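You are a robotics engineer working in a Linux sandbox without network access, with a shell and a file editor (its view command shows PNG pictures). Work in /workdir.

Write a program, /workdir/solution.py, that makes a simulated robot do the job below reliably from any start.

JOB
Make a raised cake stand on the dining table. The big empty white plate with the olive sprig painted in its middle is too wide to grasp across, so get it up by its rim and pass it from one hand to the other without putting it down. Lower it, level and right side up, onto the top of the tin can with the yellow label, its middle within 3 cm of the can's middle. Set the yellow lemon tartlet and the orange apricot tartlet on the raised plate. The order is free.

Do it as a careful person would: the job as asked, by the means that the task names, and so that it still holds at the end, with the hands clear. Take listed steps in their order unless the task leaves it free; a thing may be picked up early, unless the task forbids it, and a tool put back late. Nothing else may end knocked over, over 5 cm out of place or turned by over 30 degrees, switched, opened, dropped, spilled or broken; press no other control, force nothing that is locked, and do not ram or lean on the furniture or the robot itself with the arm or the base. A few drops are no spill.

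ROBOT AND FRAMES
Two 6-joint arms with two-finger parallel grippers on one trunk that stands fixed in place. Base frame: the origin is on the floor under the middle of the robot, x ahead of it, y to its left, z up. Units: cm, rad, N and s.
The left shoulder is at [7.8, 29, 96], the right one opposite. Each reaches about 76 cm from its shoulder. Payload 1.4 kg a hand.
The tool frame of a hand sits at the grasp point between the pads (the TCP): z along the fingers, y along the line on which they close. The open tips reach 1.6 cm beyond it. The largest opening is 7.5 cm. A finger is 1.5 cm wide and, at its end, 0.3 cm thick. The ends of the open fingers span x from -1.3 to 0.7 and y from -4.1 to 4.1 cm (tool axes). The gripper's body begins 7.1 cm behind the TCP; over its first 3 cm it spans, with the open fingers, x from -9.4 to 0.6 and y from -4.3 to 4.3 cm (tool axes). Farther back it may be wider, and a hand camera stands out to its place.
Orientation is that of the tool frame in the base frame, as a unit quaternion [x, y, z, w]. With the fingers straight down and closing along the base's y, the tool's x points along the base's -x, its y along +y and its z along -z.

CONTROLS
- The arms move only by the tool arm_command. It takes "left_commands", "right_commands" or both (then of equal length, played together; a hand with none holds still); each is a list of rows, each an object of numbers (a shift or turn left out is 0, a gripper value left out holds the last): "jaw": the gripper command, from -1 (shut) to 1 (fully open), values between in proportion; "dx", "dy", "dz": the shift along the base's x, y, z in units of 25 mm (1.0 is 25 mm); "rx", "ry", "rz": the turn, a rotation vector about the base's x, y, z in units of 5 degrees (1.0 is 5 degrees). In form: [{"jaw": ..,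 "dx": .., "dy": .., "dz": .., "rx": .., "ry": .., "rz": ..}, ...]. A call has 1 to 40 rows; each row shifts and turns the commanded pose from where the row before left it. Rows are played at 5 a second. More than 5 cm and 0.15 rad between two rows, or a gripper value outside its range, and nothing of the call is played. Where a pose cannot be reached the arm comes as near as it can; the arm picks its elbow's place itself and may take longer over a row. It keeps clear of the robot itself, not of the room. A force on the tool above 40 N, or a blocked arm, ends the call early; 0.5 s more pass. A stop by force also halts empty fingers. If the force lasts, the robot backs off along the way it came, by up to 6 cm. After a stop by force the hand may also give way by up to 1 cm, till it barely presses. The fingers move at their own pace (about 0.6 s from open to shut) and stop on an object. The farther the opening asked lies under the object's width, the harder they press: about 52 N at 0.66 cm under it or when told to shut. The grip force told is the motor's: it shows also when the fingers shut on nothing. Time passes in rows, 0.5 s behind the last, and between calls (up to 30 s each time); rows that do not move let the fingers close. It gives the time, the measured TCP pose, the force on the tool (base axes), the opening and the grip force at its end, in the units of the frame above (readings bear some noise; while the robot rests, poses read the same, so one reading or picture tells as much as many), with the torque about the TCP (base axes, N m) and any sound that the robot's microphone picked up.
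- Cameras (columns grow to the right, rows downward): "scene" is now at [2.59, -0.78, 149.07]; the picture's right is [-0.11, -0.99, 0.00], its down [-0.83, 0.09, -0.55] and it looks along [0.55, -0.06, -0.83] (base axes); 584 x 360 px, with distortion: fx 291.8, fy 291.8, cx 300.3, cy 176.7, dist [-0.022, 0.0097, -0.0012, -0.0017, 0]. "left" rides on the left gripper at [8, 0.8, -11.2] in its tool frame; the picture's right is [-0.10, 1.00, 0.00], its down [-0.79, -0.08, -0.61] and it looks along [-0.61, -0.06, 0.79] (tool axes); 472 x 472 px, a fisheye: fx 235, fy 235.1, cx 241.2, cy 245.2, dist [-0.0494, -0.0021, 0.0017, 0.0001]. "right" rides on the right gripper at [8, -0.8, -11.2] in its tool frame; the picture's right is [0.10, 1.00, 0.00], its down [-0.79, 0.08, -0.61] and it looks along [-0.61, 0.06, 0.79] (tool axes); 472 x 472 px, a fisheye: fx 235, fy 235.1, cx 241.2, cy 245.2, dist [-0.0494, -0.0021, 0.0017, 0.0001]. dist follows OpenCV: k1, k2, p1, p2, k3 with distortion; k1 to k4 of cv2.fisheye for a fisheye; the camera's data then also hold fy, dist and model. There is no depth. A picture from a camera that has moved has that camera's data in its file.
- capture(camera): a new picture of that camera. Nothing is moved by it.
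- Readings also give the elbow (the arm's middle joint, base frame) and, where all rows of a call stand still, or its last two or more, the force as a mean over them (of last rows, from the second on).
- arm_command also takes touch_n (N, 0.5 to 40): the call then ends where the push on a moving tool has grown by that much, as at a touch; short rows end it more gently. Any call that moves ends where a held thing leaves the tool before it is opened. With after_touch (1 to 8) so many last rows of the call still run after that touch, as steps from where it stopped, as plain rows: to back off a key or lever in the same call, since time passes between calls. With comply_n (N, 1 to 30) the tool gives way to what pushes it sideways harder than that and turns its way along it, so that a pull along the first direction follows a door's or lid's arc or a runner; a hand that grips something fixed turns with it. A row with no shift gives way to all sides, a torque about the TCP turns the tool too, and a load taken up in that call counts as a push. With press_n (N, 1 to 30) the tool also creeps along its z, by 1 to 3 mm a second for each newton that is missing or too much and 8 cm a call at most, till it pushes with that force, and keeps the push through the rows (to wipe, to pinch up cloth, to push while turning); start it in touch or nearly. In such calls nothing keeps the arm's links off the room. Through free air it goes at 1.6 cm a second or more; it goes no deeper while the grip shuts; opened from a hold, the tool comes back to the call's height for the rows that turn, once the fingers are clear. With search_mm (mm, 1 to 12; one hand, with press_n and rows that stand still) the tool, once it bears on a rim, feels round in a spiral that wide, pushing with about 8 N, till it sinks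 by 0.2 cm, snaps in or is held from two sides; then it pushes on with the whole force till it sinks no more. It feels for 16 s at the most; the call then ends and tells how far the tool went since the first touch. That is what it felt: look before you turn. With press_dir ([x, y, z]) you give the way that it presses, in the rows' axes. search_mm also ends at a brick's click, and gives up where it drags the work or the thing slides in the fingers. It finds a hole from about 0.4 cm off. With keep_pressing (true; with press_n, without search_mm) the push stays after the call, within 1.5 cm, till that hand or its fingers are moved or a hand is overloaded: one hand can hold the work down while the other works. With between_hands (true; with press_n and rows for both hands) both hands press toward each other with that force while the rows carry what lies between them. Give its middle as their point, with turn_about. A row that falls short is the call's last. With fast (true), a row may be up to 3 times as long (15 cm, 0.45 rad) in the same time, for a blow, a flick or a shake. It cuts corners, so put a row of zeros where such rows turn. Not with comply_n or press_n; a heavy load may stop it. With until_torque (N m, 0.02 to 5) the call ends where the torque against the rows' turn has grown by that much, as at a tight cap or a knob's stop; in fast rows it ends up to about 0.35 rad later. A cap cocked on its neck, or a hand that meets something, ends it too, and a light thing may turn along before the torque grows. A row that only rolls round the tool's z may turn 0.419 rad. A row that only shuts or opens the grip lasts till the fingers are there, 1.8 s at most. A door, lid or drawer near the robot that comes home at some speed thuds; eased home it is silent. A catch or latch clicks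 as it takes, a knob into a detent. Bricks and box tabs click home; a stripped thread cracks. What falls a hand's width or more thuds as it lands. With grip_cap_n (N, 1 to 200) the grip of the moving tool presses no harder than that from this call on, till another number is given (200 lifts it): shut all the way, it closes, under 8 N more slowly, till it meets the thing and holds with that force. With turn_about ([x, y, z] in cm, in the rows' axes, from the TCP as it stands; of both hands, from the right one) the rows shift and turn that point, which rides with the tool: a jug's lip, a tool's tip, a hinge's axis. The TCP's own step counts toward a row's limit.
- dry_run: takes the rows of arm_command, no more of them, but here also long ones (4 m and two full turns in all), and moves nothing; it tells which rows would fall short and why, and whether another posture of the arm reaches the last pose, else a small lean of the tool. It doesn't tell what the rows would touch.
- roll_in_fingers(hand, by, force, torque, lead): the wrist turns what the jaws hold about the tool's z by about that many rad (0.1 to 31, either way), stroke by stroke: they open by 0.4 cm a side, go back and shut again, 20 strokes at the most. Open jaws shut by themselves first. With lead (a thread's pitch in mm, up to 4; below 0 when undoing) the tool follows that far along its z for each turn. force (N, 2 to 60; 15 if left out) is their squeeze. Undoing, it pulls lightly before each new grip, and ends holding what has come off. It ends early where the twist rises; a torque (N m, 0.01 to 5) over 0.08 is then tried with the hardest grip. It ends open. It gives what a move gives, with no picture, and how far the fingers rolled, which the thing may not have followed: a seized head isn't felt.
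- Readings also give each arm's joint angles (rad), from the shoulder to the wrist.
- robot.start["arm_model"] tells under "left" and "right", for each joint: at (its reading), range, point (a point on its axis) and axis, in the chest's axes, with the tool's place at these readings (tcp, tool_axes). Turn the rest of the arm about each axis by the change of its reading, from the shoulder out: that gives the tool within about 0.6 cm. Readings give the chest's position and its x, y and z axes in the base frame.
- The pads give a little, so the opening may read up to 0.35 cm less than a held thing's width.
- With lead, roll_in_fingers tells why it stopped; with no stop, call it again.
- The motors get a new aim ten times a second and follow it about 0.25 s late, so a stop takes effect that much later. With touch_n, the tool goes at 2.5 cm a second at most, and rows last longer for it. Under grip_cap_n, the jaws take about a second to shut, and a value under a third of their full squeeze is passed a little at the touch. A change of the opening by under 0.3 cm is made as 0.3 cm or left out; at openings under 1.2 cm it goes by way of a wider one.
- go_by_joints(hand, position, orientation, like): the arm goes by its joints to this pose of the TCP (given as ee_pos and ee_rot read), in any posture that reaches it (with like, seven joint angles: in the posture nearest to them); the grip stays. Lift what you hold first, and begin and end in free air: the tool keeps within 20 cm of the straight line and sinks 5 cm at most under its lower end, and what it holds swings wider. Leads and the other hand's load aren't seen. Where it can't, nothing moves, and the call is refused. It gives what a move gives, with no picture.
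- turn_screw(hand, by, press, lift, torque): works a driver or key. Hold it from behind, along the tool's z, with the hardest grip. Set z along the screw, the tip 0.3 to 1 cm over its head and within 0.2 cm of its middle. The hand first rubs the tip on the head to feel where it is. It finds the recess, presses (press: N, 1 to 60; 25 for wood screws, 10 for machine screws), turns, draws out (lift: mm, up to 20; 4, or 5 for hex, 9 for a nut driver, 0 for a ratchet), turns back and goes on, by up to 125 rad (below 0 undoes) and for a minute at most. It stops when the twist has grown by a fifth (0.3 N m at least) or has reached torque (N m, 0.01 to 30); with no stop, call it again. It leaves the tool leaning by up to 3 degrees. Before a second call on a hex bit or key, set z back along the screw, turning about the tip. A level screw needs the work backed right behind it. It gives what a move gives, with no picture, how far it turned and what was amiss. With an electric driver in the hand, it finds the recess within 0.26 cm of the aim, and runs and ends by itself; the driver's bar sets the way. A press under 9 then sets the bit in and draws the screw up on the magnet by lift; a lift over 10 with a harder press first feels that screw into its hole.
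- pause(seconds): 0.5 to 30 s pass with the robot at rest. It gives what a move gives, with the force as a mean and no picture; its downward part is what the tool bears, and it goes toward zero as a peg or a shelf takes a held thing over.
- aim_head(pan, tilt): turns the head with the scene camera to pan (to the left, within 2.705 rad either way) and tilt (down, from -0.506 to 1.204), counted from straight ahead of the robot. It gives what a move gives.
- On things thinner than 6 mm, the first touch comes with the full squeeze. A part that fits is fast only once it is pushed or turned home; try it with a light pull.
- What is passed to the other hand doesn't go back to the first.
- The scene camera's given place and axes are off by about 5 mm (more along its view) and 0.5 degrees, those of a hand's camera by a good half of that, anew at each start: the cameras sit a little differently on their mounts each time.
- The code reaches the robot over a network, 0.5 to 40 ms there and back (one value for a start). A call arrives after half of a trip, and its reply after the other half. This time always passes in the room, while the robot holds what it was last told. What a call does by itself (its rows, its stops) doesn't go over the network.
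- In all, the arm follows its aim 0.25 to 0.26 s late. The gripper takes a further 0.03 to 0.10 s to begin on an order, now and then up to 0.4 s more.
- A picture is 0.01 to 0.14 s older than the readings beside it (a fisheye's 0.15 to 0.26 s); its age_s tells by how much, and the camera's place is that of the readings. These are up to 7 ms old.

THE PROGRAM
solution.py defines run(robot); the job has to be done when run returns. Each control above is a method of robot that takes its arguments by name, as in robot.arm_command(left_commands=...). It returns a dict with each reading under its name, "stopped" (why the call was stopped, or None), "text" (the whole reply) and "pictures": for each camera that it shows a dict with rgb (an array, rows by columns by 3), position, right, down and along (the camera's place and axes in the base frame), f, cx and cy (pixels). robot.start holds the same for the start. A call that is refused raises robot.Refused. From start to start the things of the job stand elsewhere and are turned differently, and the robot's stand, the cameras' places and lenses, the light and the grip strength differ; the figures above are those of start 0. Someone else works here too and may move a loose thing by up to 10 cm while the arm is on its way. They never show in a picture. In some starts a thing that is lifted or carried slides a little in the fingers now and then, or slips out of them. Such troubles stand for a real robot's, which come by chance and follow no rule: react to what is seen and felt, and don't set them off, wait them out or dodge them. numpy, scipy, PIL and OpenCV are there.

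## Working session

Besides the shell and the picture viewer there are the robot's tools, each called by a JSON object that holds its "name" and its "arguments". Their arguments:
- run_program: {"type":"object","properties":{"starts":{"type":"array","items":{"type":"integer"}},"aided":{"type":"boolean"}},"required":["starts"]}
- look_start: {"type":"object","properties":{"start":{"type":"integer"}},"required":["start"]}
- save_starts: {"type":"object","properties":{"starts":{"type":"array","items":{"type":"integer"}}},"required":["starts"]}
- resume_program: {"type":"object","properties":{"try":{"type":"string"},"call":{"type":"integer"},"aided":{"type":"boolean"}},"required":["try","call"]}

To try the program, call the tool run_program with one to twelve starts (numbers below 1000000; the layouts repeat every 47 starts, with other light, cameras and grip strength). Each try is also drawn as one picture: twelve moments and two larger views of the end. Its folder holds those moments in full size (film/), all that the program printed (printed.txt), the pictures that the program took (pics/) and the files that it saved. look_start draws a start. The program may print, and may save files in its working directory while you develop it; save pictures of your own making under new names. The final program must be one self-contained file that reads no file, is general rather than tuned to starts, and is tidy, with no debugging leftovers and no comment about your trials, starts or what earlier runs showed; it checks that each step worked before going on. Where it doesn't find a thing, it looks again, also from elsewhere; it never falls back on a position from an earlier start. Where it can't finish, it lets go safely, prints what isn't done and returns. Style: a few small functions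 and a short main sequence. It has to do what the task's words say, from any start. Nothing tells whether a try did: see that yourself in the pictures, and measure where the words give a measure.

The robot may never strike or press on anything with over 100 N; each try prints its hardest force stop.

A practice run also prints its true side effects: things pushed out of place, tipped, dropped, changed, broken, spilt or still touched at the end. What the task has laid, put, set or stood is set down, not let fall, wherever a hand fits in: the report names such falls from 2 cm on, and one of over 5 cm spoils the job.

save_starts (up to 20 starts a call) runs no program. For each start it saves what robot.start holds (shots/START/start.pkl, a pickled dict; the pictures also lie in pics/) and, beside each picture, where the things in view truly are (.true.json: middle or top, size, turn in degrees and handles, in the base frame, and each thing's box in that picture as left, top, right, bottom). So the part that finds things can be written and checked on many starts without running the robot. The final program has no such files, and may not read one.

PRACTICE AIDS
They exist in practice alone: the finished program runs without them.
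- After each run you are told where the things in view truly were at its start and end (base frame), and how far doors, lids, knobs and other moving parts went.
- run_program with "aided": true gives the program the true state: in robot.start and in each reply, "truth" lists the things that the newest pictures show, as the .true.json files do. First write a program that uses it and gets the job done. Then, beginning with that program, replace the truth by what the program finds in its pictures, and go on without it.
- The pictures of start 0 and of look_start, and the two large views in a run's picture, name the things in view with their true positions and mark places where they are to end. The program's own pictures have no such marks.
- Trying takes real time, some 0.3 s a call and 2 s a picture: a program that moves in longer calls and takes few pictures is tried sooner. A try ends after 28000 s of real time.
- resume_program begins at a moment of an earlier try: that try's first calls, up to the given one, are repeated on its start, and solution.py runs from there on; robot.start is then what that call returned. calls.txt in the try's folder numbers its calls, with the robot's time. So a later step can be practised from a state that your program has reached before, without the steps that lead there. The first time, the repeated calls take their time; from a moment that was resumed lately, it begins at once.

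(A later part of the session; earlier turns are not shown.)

View /workdir/dev/v.png

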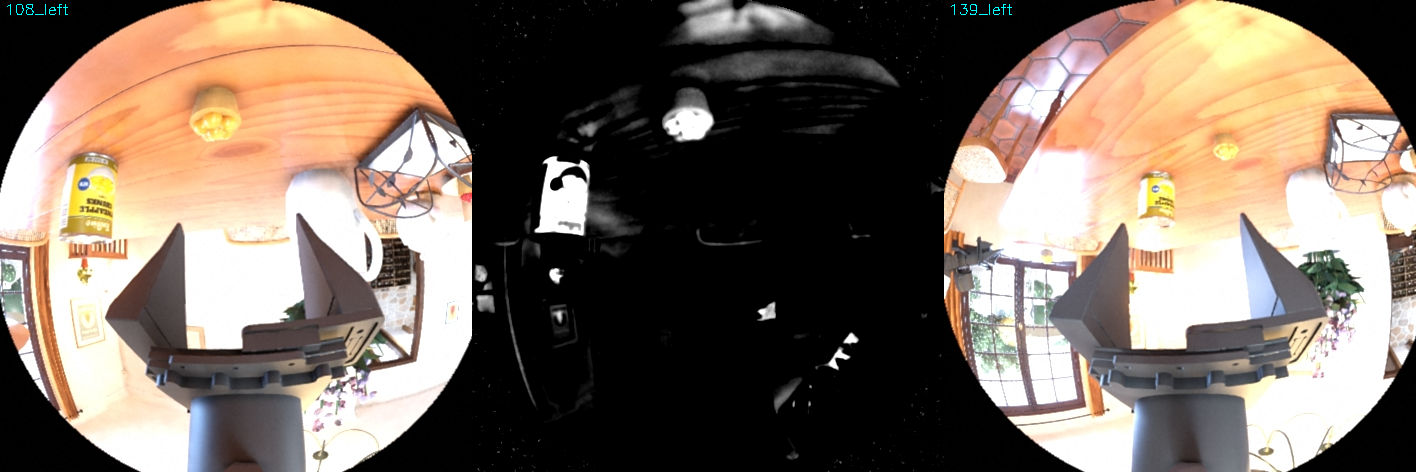

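```bash
cd /workdir && cat src/b_vision.py
```

```text
# ---------------------------------------------------------------- seeing

class View:
    """A picture with its camera, and the colour measures that tell the things from the wood."""

    def __init__(self, picture):
        self.rgb = picture["rgb"].astype(np.float32)
        self.place = np.array(picture["position"], float)
        self.axes = Rotation.from_matrix(np.column_stack([picture[k] for k in ("right", "down", "along")])).as_matrix()
        self.focal = np.array([picture["f"], picture.get("fy", picture["f"])])
        self.centre = np.array([picture["cx"], picture["cy"]])
        self.dist = picture.get("dist", np.zeros(5))
        self.fisheye = picture.get("model") == "fisheye"
        smooth = cv2.GaussianBlur(self.rgb, (0, 0), 0.7)
        r, g, b = np.moveaxis(np.log(smooth + 12), 2, 0)
        self.yellow, self.red, self.light = 2 * g - r - b, r - g, smooth.max(axis=2)

    def project(self, points):
        x, y, z = np.moveaxis((points - self.place) @ self.axes, -1, 0)
        if self.fisheye:
            off = np.hypot(x, y) + 1e-9
            angle = np.arctan2(off, z)
            gain = angle * np.polyval([*self.dist[::-1], 1], angle ** 2) / off
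            u, v = x * gain, y * gain
        else:
            k1, k2, p1, p2, k3 = self.dist
            x, y = x / np.maximum(z, 1), y / np.maximum(z, 1)
            r2 = x * x + y * y
            gain = np.polyval([k3, k2, k1, 1], r2)
            u = x * gain + 2 * p1 * x * y + p2 * (r2 + 2 * x * x)
            v = y * gain + 2 * p2 * x * y + p1 * (r2 + 2 * y * y)
        return np.stack([u, v], -1) * self.focal + self.centre

    def at(self, image, points):
        """The image's values where these points of the room show."""
        return sample(image, self.project(points))

    def likeness(self, name, near):
        """An image that is about 1 on this kind of thing and 0 or less on what lies around it."""
        if name == "plate":
            r, g, b = np.moveaxis(self.rgb, 2, 0)
            tone = np.dstack([(r + g + b) / 6, 2 * g - r - b, r - g]) / 40
            white = np.median(self.at(tone, ring_points([(8, 0.7), (9.5, 1.0), (11, 1.4)]) + near), axis=0)
            return 1 - np.linalg.norm(tone - white, axis=2)
        around = ring_points([(r, 0) for r in ((9, 12, 15) if name == "can" else (4.5, 5.5, 7))]) + near
        lit = self.at(self.light, around) > 0.6 * np.percentile(self.at(self.light, around), 75)
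        if name == "can":
            wood = np.percentile(self.at(self.red, around)[lit], 60) if lit.any() else 0.4
            return (wood - self.red) / 0.2
        ground = np.median(self.at(self.yellow, around)[lit]) if lit.any() else 0.0
        if name == "lemon":
            return 2.5 * (self.yellow - ground) / max(self.fruit_colour(near)[0] - ground, 0.3) - 0.8
        return (self.yellow - ground) / 0.3

    def fruit_colour(self, foot):
        """How yellow and how red a tartlet that stands there is, where it is yellowest."""
        points = ring_points(product((0.4, 1.2), (1.5, 2.5, 3.5)), 12) + foot
        yellow, red = self.at(self.yellow, points), self.at(self.red, points)
        fruit = yellow >= np.percentile(yellow, 70)
        return yellow[fruit].mean(), red[fruit].mean()


def sample(image, pixels):
    flat = pixels.reshape(-1, 2).astype(np.float32)
    rows = np.resize(flat, (len(flat) // 1000 + 1, 1000, 2))
    values = cv2.remap(image, rows, None, cv2.INTER_LINEAR, borderMode=cv2.BORDER_CONSTANT)
    return values.reshape(-1, *image.shape[2:])[:len(flat)].reshape(pixels.shape[:-1] + image.shape[2:])


def ring_points(rings, count=72):
    angle = np.linspace(0, 2 * np.pi, count, endpoint=False)
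    return np.vstack([np.column_stack([r * np.cos(angle), r * np.sin(angle), np.full(count, z)]) for r, z in rings])


def mounting_error(view, pose, gap):
    """How far (tool axes) a hand's camera sits from its given place, judged by where the dark fingertips show."""
    point, inner, outer = FINGERTIP + [0, gap / 2, 0]
    edge = np.vstack([np.linspace(point, inner, 8), np.linspace(point, outer, 8)])
    outward = np.repeat([(1.3, 0, 1), (0, -1, 0), (1.3, 0, 1), (0, 1, 0)], (1, 7, 1, 7), axis=0)
    image, error = np.log(cv2.GaussianBlur(view.rgb[..., 0], (0, 0), 0.7) + 12), np.zeros(3)
    for step, width in ((0.16, 0.2), (0.04, 0.1)):
        errors = error + step * np.array(list(product(range(-6, 7), repeat=3)))
        sides = [np.vstack([side, side * [1, -1, 1]]) for side in (edge + width * outward, edge - width * outward)]
        outside, inside = (view.at(image, pose[0] + (side - errors[:, None]) @ pose[1].T) for side in sides)
        contrast = np.clip(outside - inside, -0.2, 0.8).mean(axis=1)
        error = errors[contrast.argmax()]
    return error if contrast.max() > 0.35 else None


def outline(view, name, foot, axis, count=120):
    """Evenly spaced points of a thing, in its own frame, that lie on its outline in this view."""
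    body = ring_points(SHAPES[name])
    pixels = view.project(body @ tipping(axis).T + foot)
    loop = cv2.convexHull(pixels.astype(np.float32), returnPoints=False)[:, 0]
    loop = np.append(loop, loop[0])
    run = np.append(0, np.cumsum(np.linalg.norm(np.diff(pixels[loop], axis=0), axis=1)))
    steps = np.linspace(0, run[-1], count, endpoint=False)
    return np.column_stack([np.interp(steps, run, c) for c in body[loop].T])


def edges_along(view, image, pixels, outward, reach):
    """For each outline pixel: how far outward the image drops, and whether it clearly does."""
    steps = np.arange(-reach - 2, reach + 2.1, 0.5)
    spots = pixels[:, None] + steps[:, None] * outward[:, None]
    profile = sample(image, spots)
    capped = np.clip(profile, 0, 1)
    drop = capped[:, 1:-7] - capped[:, 7:-1] + 0.1 * np.tanh(profile[:, 2:-6] - profile[:, 6:-2])
    best = drop.argmax(axis=1)
    rows, window = np.arange(len(pixels))[:, None], best[:, None] + np.arange(8)
    slope = np.maximum(-np.diff(profile, axis=1), 0)[rows, window] ** 2 + 1e-9
    unhidden = sample(view.light, spots)[rows, window].min(axis=1) > 0.3 * np.median(view.light)
    return (slope * (steps[window] + 0.25)).sum(axis=1) / slope.sum(axis=1), (drop.max(axis=1) > 0.3) & unhidden


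def fit(view, name, foot, axis=UP, reach=8, standing=False):
    """Fits a thing's outline to the picture. Only the plate may tilt; a standing thing keeps its height."""
    start = np.append(foot, axis[:2] / axis[2])
    free = np.array([1, 1, not standing, name == "plate", name == "plate"], float)
    pose = lambda d: ((start + d * free)[:3], unit(np.append((start + d * free)[3:], 1)))
    change = np.zeros(5)
    for width in (reach, 0.6 * reach, 4, 3, 2):
        body = outline(view, name, *pose(change))
        shown = lambda d: view.project(body @ tipping(pose(d)[1]).T + pose(d)[0])
        pixels = shown(change)
        outward = unit((np.roll(pixels, -1, 0) - np.roll(pixels, 1, 0))[:, ::-1] * [1, -1])
        offset, clear = edges_along(view, view.likeness(name, pose(change)[0]), pixels, outward, width)
        misses = lambda d: (((shown(d) - pixels) * outward).sum(axis=1) - offset)[clear]
        for scale in (max(width / 4, 0.7), 0.7):
            change = least_squares(lambda d: np.append(misses(d), d * [0.1, 0.1, 0.1, 1, 1]), change,
                                   loss="cauchy", f_scale=scale, x_scale=[1, 1, 1, 0.05, 0.05]).x
    return Seen(*pose(change), np.sum(np.abs(misses(change)) < (1.5 if view.fisheye else 0.9)) / len(body))


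def spots_like(view, name, image, centre, span, count=4):
    """The places on a level square round centre where the thing's outline holds most of the image."""
    shape, step = SHAPES[name], 1.5 if name == "plate" else 0.8
    ticks = np.arange(-span, span + 0.1, step)
    feet = centre + np.stack(np.meshgrid(ticks, ticks, [0.0], indexing="ij"), -1)[:, :, 0]
    middle = (shape[0, 1] + shape[-1, 1]) / 2 * UP
    sight = unit(feet + middle - view.place)[:, :, None]
    across = unit(np.cross(sight, UP))
    angle = np.linspace(0, 2 * np.pi, 12, endpoint=False)[:, None] + 0.1
    ways = np.cos(angle) * across + np.sin(angle) * np.cross(sight, across)
    flat = ways * [1, 1, 0]
    ring = shape[np.argmax(np.linalg.norm(flat, axis=-1)[..., None] * shape[:, 0] + ways[..., 2:] * shape[:, 1], -1)]
    border = ring[..., :1] * unit(flat) + ring[..., 1:] * UP - middle
    value = lambda offsets: view.at(image, feet[:, :, None] + middle + offsets)
    inside = (value(0.35 * border) + value(0.75 * border)).mean(axis=-1) / 2
    outside = np.sort(value(border + 1.3 * ways), axis=-1)
    score = inside - outside[..., 3 if name in TARTLETS else 0:].mean(axis=-1)
    peaks = score == maximum_filter(score, size=int(2 * shape[:, 0].max() / step) | 1)
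    order = np.argsort(-score[peaks])[:count]
    return list(zip(feet[peaks][order], score[peaks][order]))


def paleness(view):
    """About 1 on what is much less red than the wood, 0 on the wood."""
    lit = view.light > 0.8 * np.median(view.light)
    return np.clip((np.percentile(view.red[lit], 60) - view.red) / 0.25, 0, 1) * lit


def find_plate(view, centre, span):
    """The plate with the olive sprig, with its foot near the height of centre."""
    for foot, _ in spots_like(view, "plate", paleness(view), centre, span):
        seen = fit(view, "plate", foot, reach=20 if view.fisheye else 8)
        blue = view.at(view.rgb, ring_points([(r, 0.4) for r in np.arange(0.5, 4, 0.3)]) + seen.foot)[:, 2]
        if seen.quality > 0.4 and abs(seen.foot[2] - centre[2]) < 6 and blue.min() < 0.9 * blue.max():
            return seen
    return None


def find_can(view, centre, span):
    """The can: a pale upright cylinder with yellow on it."""
    for foot, score in spots_like(view, "can", paleness(view), centre, span, count=6):
        seen = fit(view, "can", foot, reach=16 if view.fisheye else 5, standing=not view.fisheye)
        label = view.at(view.yellow, ring_points([(3.8, z) for z in (2, 4, 6)]) + seen.foot)
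        if score > 0.25 and seen.quality > 0.3 and np.percentile(label, 97) > np.median(view.yellow) + 0.4:
            return seen
    return None


def covered(view, name, seen, point):
    """Whether a point shows within a thing's outline."""
    border = view.project(outline(view, name, seen.foot, seen.axis) @ tipping(seen.axis).T + seen.foot)
    return cv2.pointPolygonTest(border.astype(np.float32), tuple(view.project(point)), True) > -1


def finger_reaches(view, plate, hand, radius):
    """Whether the dark finger of the hand at this place shows on the plate as far in as this radius."""
    arc = np.array([radius * bearing(direction(plate.foot, hand) + angle) for angle in np.linspace(-0.45, 0.45, 40)])
    light = view.at(view.light, (arc + 1.4 * UP) @ tipping(plate.axis).T + plate.foot)
    return light.min() < 0.6 * np.percentile(light, 80)


def tartlet_shows(view, middle):
    """Whether all of a small patch round this point is as yellow as a tartlet."""
    patch = view.at(view.yellow, ring_points(product((0.4, 1.0), (-0.8, 0, 0.5)), 12) + middle)
    return np.percentile(patch, 35) > np.median(view.yellow) + 0.12


def kind_of_tartlet(view, foot, least_lemon):
    """The lemon tartlet is by far the yellower."""
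    yellow, red = view.fruit_colour(foot)
    return "lemon" if yellow - red > least_lemon else "apricot"


def find_tartlet(view, name, centre, span, **others):
    """A small spot of the tartlet's colour that is not on one of the other things."""
    spots = [foot for foot, score in spots_like(view, name, view.yellow, centre, span, count=8) if score > 0.135
             and not any(covered(view, *other, foot + 2 * UP) for other in others.items() if other[1])]
    found = map(level_at, spots)
    if view.fisheye:
        found = sorted((fit(view, name, foot, reach=15) for foot in [centre] + spots), key=lambda seen: -seen.quality)
    for seen in found:
        if (seen.quality > 0.35 and np.all(np.abs(seen.foot - centre) <= [span + 6, span + 6, 5])
                and kind_of_tartlet(view, seen.foot, 0.4 if view.fisheye else 0.5) == name):
            return with_crust(view, seen) if view.fisheye and name == "lemon" else seen
    return None


def with_crust(view, fruit):
    """The round crust tells the lemon tartlet's distance better than its fruit does."""
    whole = fit(view, "lemon with crust", fruit.foot, reach=6)
    return whole if whole.quality > 0.5 and np.linalg.norm(whole.foot - fruit.foot) < 2.5 else fruit


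def tartlets_on(view, plate):
    """The feet of the tartlets that stand on the plate, by name."""
    spots = spots_like(view, "apricot", view.yellow, plate.foot + PLATE_FLOOR * UP, 10, count=3)
    feet = [foot for foot, score in spots if score > 0.12 and apart(foot, plate.foot) < 10]
    return dict(zip(TARTLETS if len(feet) != 1 else [kind_of_tartlet(view, feet[0], 0.4)], feet))
```

```bash
cd /workdir && cat src/a_base.py src/c_arm.py
```

```text
"""Builds a cake stand: plate up by its rim, from hand to hand, onto the can, two tartlets on it.

Units are cm, rad and N, in the robot's base frame.
"""
from collections import namedtuple
from contextlib import suppress
from itertools import product

import cv2
import numpy as np
from scipy.ndimage import maximum_filter
from scipy.optimize import least_squares
from scipy.spatial.transform import Rotation

deg = np.radians
UP = np.array([0.0, 0.0, 1.0])
DINING_HEIGHT = 76.0            # first guess of the table's top; the plate's outline gives the real one

# All things are round: rings of (radius, height), counted from the middle of their foot.
SHAPES = {
    "plate": np.array([(7.0, 0.0), (12.42, 1.45), (12.42, 1.8)]),
    "can": np.array([(4.25, 0.0), (4.25, 11.5)]),
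    "lemon": np.array([(1.55, 1.65), (1.85, 2.1), (1.45, 2.7), (0.5, 3.15)]),      # the fruit, which stands out most
    "lemon with crust": np.array([(1.88, 0.0), (2.26, 1.53), (1.48, 2.75), (0.5, 3.2)]),
    "apricot": np.array([(1.65, 0.0), (2.22, 3.05), (1.7, 4.0), (0.55, 4.6)]),
}
# A fingertip's outline in the tool's axes, counted from its pad: the point, then the ends of its inner and outer edge.
FINGERTIP = np.array([(0.5, 0.14, 1.6), (-1.8, 0.0, 0.5), (0.4, 0.93, -1.5)])
PLATE_WEIGHT, PLATE_FLOOR = 4.5, 0.8
TARTLETS = ("lemon", "apricot")

Seen = namedtuple("Seen", "foot axis quality")


class Trouble(Exception):
    """A step did not work out."""


def level_at(foot):
    return Seen(foot, UP, 1.0)


def unit(v):
    return v / np.linalg.norm(v, axis=-1, keepdims=True)


def bearing(angle):
    return np.array([np.cos(angle), np.sin(angle), 0.0])


def direction(start, goal):
    return np.arctan2(goal[1] - start[1], goal[0] - start[0])


def apart(a, b):
    """Horizontal distance."""
    return float(np.hypot(a[0] - b[0], a[1] - b[1]))


def turn(vector):
    return Rotation.from_rotvec(vector).as_matrix()


def tipping(axis):
    """The shortest turn that takes the vertical to this axis."""
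    return turn(np.cross(UP, axis) / np.sinc(tilt(axis) / np.pi))


def tilt(axis):
    return float(np.arccos(np.clip(axis[2], -1, 1)))



# ---------------------------------------------------------------- moving

def grip_frame(heading, pitch, roll=0.0):
    """Tool axes with the fingers along heading, pitched down; at roll 0 the camera is underneath."""
    along = np.cos(pitch) * bearing(heading) - np.sin(pitch) * UP
    across = bearing(heading + np.pi / 2)
    return np.column_stack([np.cross(across, along), across, along]) @ turn(roll * UP)


def turn_between(first, second):
    return Rotation.from_matrix(second @ first.T).as_rotvec()


def moved(pose, step):
    return pose[0] + step[:3], turn(step[3:]) @ pose[1]


def eased(count):
    return (1 - np.cos(np.pi * np.arange(1, count + 1) / count)) / 2


def rows_for(step, count):
    """A shift and turn as so many equal rows."""
    row = step / count / np.repeat([2.5, deg(5)], 3)
    return [dict(zip(("dx", "dy", "dz", "rx", "ry", "rz"), map(float, row)))] * count


def jaw_row(gap):
    return {"jaw": float(gap) / 3.75 - 1}


class Arm:
    """One arm: its geometry, its moves and its camera. A pose is (position, matrix of the tool's axes)."""

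    UPPER, FORE, BEND, WRIST, HAND, OFFSET = 26.4, 25.22, 0.24, 7.4, 16.62, 4.4
    STIFFNESS = np.array([9000, 9000, 9000, 850, 750, 750])     # N cm / rad
    CAMERA = np.array([8.9, 0, -12.4])                          # middle of its housing, in the tool's axes
    STAND = np.array([17, 44, 87])                              # upper front corner of the robot's stand
    FULL_GRIP = 200

    def __init__(self, robot, name, readings):
        self.robot, self.name, self.readings = robot, name, readings
        self.side = 1 if name == "left" else -1
        self.base = np.array(readings["chest position"]) + [6, 30 * self.side, 0]
        self.load, self.mounting_errors = None, []

    @property
    def pose(self):
        return (np.array(self.readings[f"{self.name}_ee_pos"]),
                Rotation.from_quat(self.readings[f"{self.name}_ee_rot"]).as_matrix())

    @property
    def gap(self):
        return self.readings[f"{self.name}_finger_gap"]

    @property
    def squeeze(self):
        return self.readings[f"{self.name}_grip_force"]

    @property
    def force(self):
        return np.array(self.readings[f"{self.name}_wrist_force"])

    def joints(self, position, axes):
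        """The joint angles of a pose, and by how much the arm could stretch farther."""
        x, z = axes[:, 0], axes[:, 2]
        wrist = position - self.HAND * z - self.OFFSET * x - self.base
        swivel = np.arctan2(wrist[1], wrist[0])
        out = bearing(swivel)
        dip = np.arctan2(z @ out, z[2]) % (2 * np.pi)
        far, high = wrist @ out - self.WRIST * np.sin(dip) - 2, wrist[2] - self.WRIST * np.cos(dip)
        span = np.hypot(far, high)
        elbow = np.arccos(np.clip((span ** 2 - self.UPPER ** 2 - self.FORE ** 2) / (2 * self.UPPER * self.FORE), -1, 1))
        shoulder = np.arctan2(far, high) - np.arctan2(self.FORE * np.sin(elbow), self.UPPER + self.FORE * np.cos(elbow))
        plain = np.cos(dip) * out - np.sin(dip) * UP
        angles = [swivel, shoulder, elbow, dip - shoulder - elbow - self.BEND,
                  np.arcsin(z @ bearing(swivel + np.pi / 2)), np.arctan2(np.cross(plain, x) @ z, plain @ x)]
        return np.array(angles), self.UPPER + self.FORE - span

    def pose_at(self, angles):
        swivel, shoulder, elbow, nod, yaw, roll = angles
        link = lambda angle: np.sin(angle) * bearing(swivel) + np.cos(angle) * UP
        dip = shoulder + elbow + self.BEND + nod
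        wrist = (self.base + 2 * bearing(swivel) + self.UPPER * link(shoulder)
                 + self.FORE * link(shoulder + elbow) + self.WRIST * link(dip))
        z = np.cos(yaw) * link(dip) + np.sin(yaw) * bearing(swivel + np.pi / 2)
        x = turn(roll * z) @ link(dip + np.pi / 2)
        return wrist + self.HAND * z + self.OFFSET * x, np.column_stack([x, np.cross(z, x), z])

    def ease(self, *poses):
        """The least distance, in rad, from the arm's limits over these poses; below 0 is out of reach."""
        margins = []
        for position, axes in poses:
            (_, shoulder, elbow, nod, yaw, roll), stretch = self.joints(position, axes)
            off_stand = np.linalg.norm(np.maximum(np.abs(position + axes @ self.CAMERA) - self.STAND, 0)) - 2.5
            margins += [2 - shoulder, 2.7 - elbow, 1.4 - abs(nod), 2 * (1.4 - abs(yaw)), 2 - abs(roll),
                        stretch / 10, off_stand / 10]
        return min(margins)

    def within_reach(self, pose):
        """The pose, drawn in as far as the stretched arm needs."""
        lacking = max(0.2 - self.joints(*pose)[1], 0)
        return pose[0] - lacking * bearing(direction(self.base, pose[0])), pose[1]

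    def sag(self, pose, middle):
        """The shift and turn by which the soft joints give under a plate whose middle (tool axes) is this."""
        angles = self.joints(*pose)[0]
        position, axes = self.pose_at(angles)
        nudged = [self.pose_at(angles + 1e-3 * joint) for joint in np.eye(6)]
        levers = np.array([(position - place + (axes - turned) @ middle)[2] for place, turned in nudged]) / 1e-3
        place, turned = self.pose_at(angles + PLATE_WEIGHT * levers / self.STIFFNESS)
        return np.append(place - position, turn_between(axes, turned))

    def command(self, rows, **options):
        for first in range(0, len(rows), 40):
            reply = self.robot.arm_command(**{f"{self.name}_commands": rows[first:first + 40]}, **options)
            self.readings.update(reply)
            if reply["stopped"]:
                raise Trouble(f"the {self.name} arm {reply['stopped']}")

    def follow(self, poses, gap=None, **options):
        rows, (position, axes) = [], self.pose
        jaw = {} if gap is None else jaw_row(gap)
        for goal, goal_axes in poses:
            step = np.append(goal - position, turn_between(axes, goal_axes))
            count = int(max(np.linalg.norm(step[:3]) / 4, np.linalg.norm(step[3:]) / 0.14)) + 1
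            rows += [{**row, **jaw} for row in rows_for(step, count)]
            position, axes = goal, goal_axes
        self.command(rows + [{}], **options)

    def line(self, goal, goal_axes=None, speed=10, **options):
        """A straight move that starts and ends softly."""
        position, axes = self.pose
        twist = np.zeros(3) if goal_axes is None else turn_between(axes, goal_axes)
        count = int(5 * (np.linalg.norm(goal - position) + 25 * np.linalg.norm(twist)) / speed) + 2
        self.follow([(position + s * (goal - position), turn(s * twist) @ axes) for s in eased(count)], **options)

    def shift(self, offset, **options):
        self.line(self.pose[0] + offset, **options)

    def slide(self, offset):
        """Slides a fingertip along the table. Where it catches, it is lifted over that place."""
        for lifts in range(4):
            self.shift(offset, speed=2.5)
            if self.force @ unit(offset) > -7.5:
                return self.shift(-UP, speed=3) if lifts else None
            self.shift(1.2 * UP - offset, speed=3)
        raise Trouble(f"the {self.name} hand is stuck")

    def settle(self, goal, goal_axes, **options):
        """A straight move, and another one for what the soft joints left over."""
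        self.line(goal, goal_axes, **options)
        if np.linalg.norm(goal - self.pose[0]) > 0.25:
            self.line(goal, goal_axes, **options)

    def swing(self, goal, goal_axes, **options):
        """A long move through free air, joint by joint; the arm swivels where it is drawn in the most."""
        start, end = self.joints(*self.pose)[0], self.joints(goal, goal_axes)[0]
        outward = apart(goal, self.base) > apart(self.pose[0], self.base)
        via = np.append(end[0], start[1:]) if outward else np.append(start[0], end[1:])
        self.follow([self.pose_at(first + s * (last - first)) for first, last in ((start, via), (via, end))
                     for s in eased(int(np.abs(last - first).max() / 0.1) + 2)], **options)

    def park(self):
        """Out of the head camera's way."""
        place = self.base + [16, 19 * self.side, 6]
        if np.linalg.norm(place - self.pose[0]) > 3:
            self.swing(place, grip_frame(deg(30) * self.side, deg(80)))

    def shut(self, force=FULL_GRIP):
        self.command([jaw_row(0)] * (5 if force == self.FULL_GRIP else 12), grip_cap_n=force)

    def nip(self, gap):
        """Closes on a soft thing to this opening, from a little wider."""
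        with suppress(Trouble):     # fingers that sink into it may stop the call as if it were gone
            self.command([jaw_row(gap + 0.4)] * 5 + [jaw_row(gap)] * 3, grip_cap_n=self.FULL_GRIP)
        self.readings.update(self.robot.pause(seconds=0.5))

    def open(self, gap):
        """Opens the fingers little by little."""
        self.load = None
        for _ in range(4):
            if self.gap < gap - 0.4:
                self.command([jaw_row(width) for width in np.linspace(self.gap, gap, 7)[1:]] + [{}])
        if self.gap < gap - 1.5:
            raise Trouble(f"the {self.name} hand does not open")

    def look(self):
        """The hand camera's view. Each sight of the wide-open fingers tells better where the camera sits."""
        self.readings.update(self.robot.capture(camera=self.name))
        view = View(self.readings["pictures"][self.name])
        error = mounting_error(view, self.pose, self.gap) if self.gap > 6 else None
        if error is not None:
            self.mounting_errors.append(error)
        view.place += self.pose[1] @ np.median(self.mounting_errors or [np.zeros(3)], axis=0)
        return view
```

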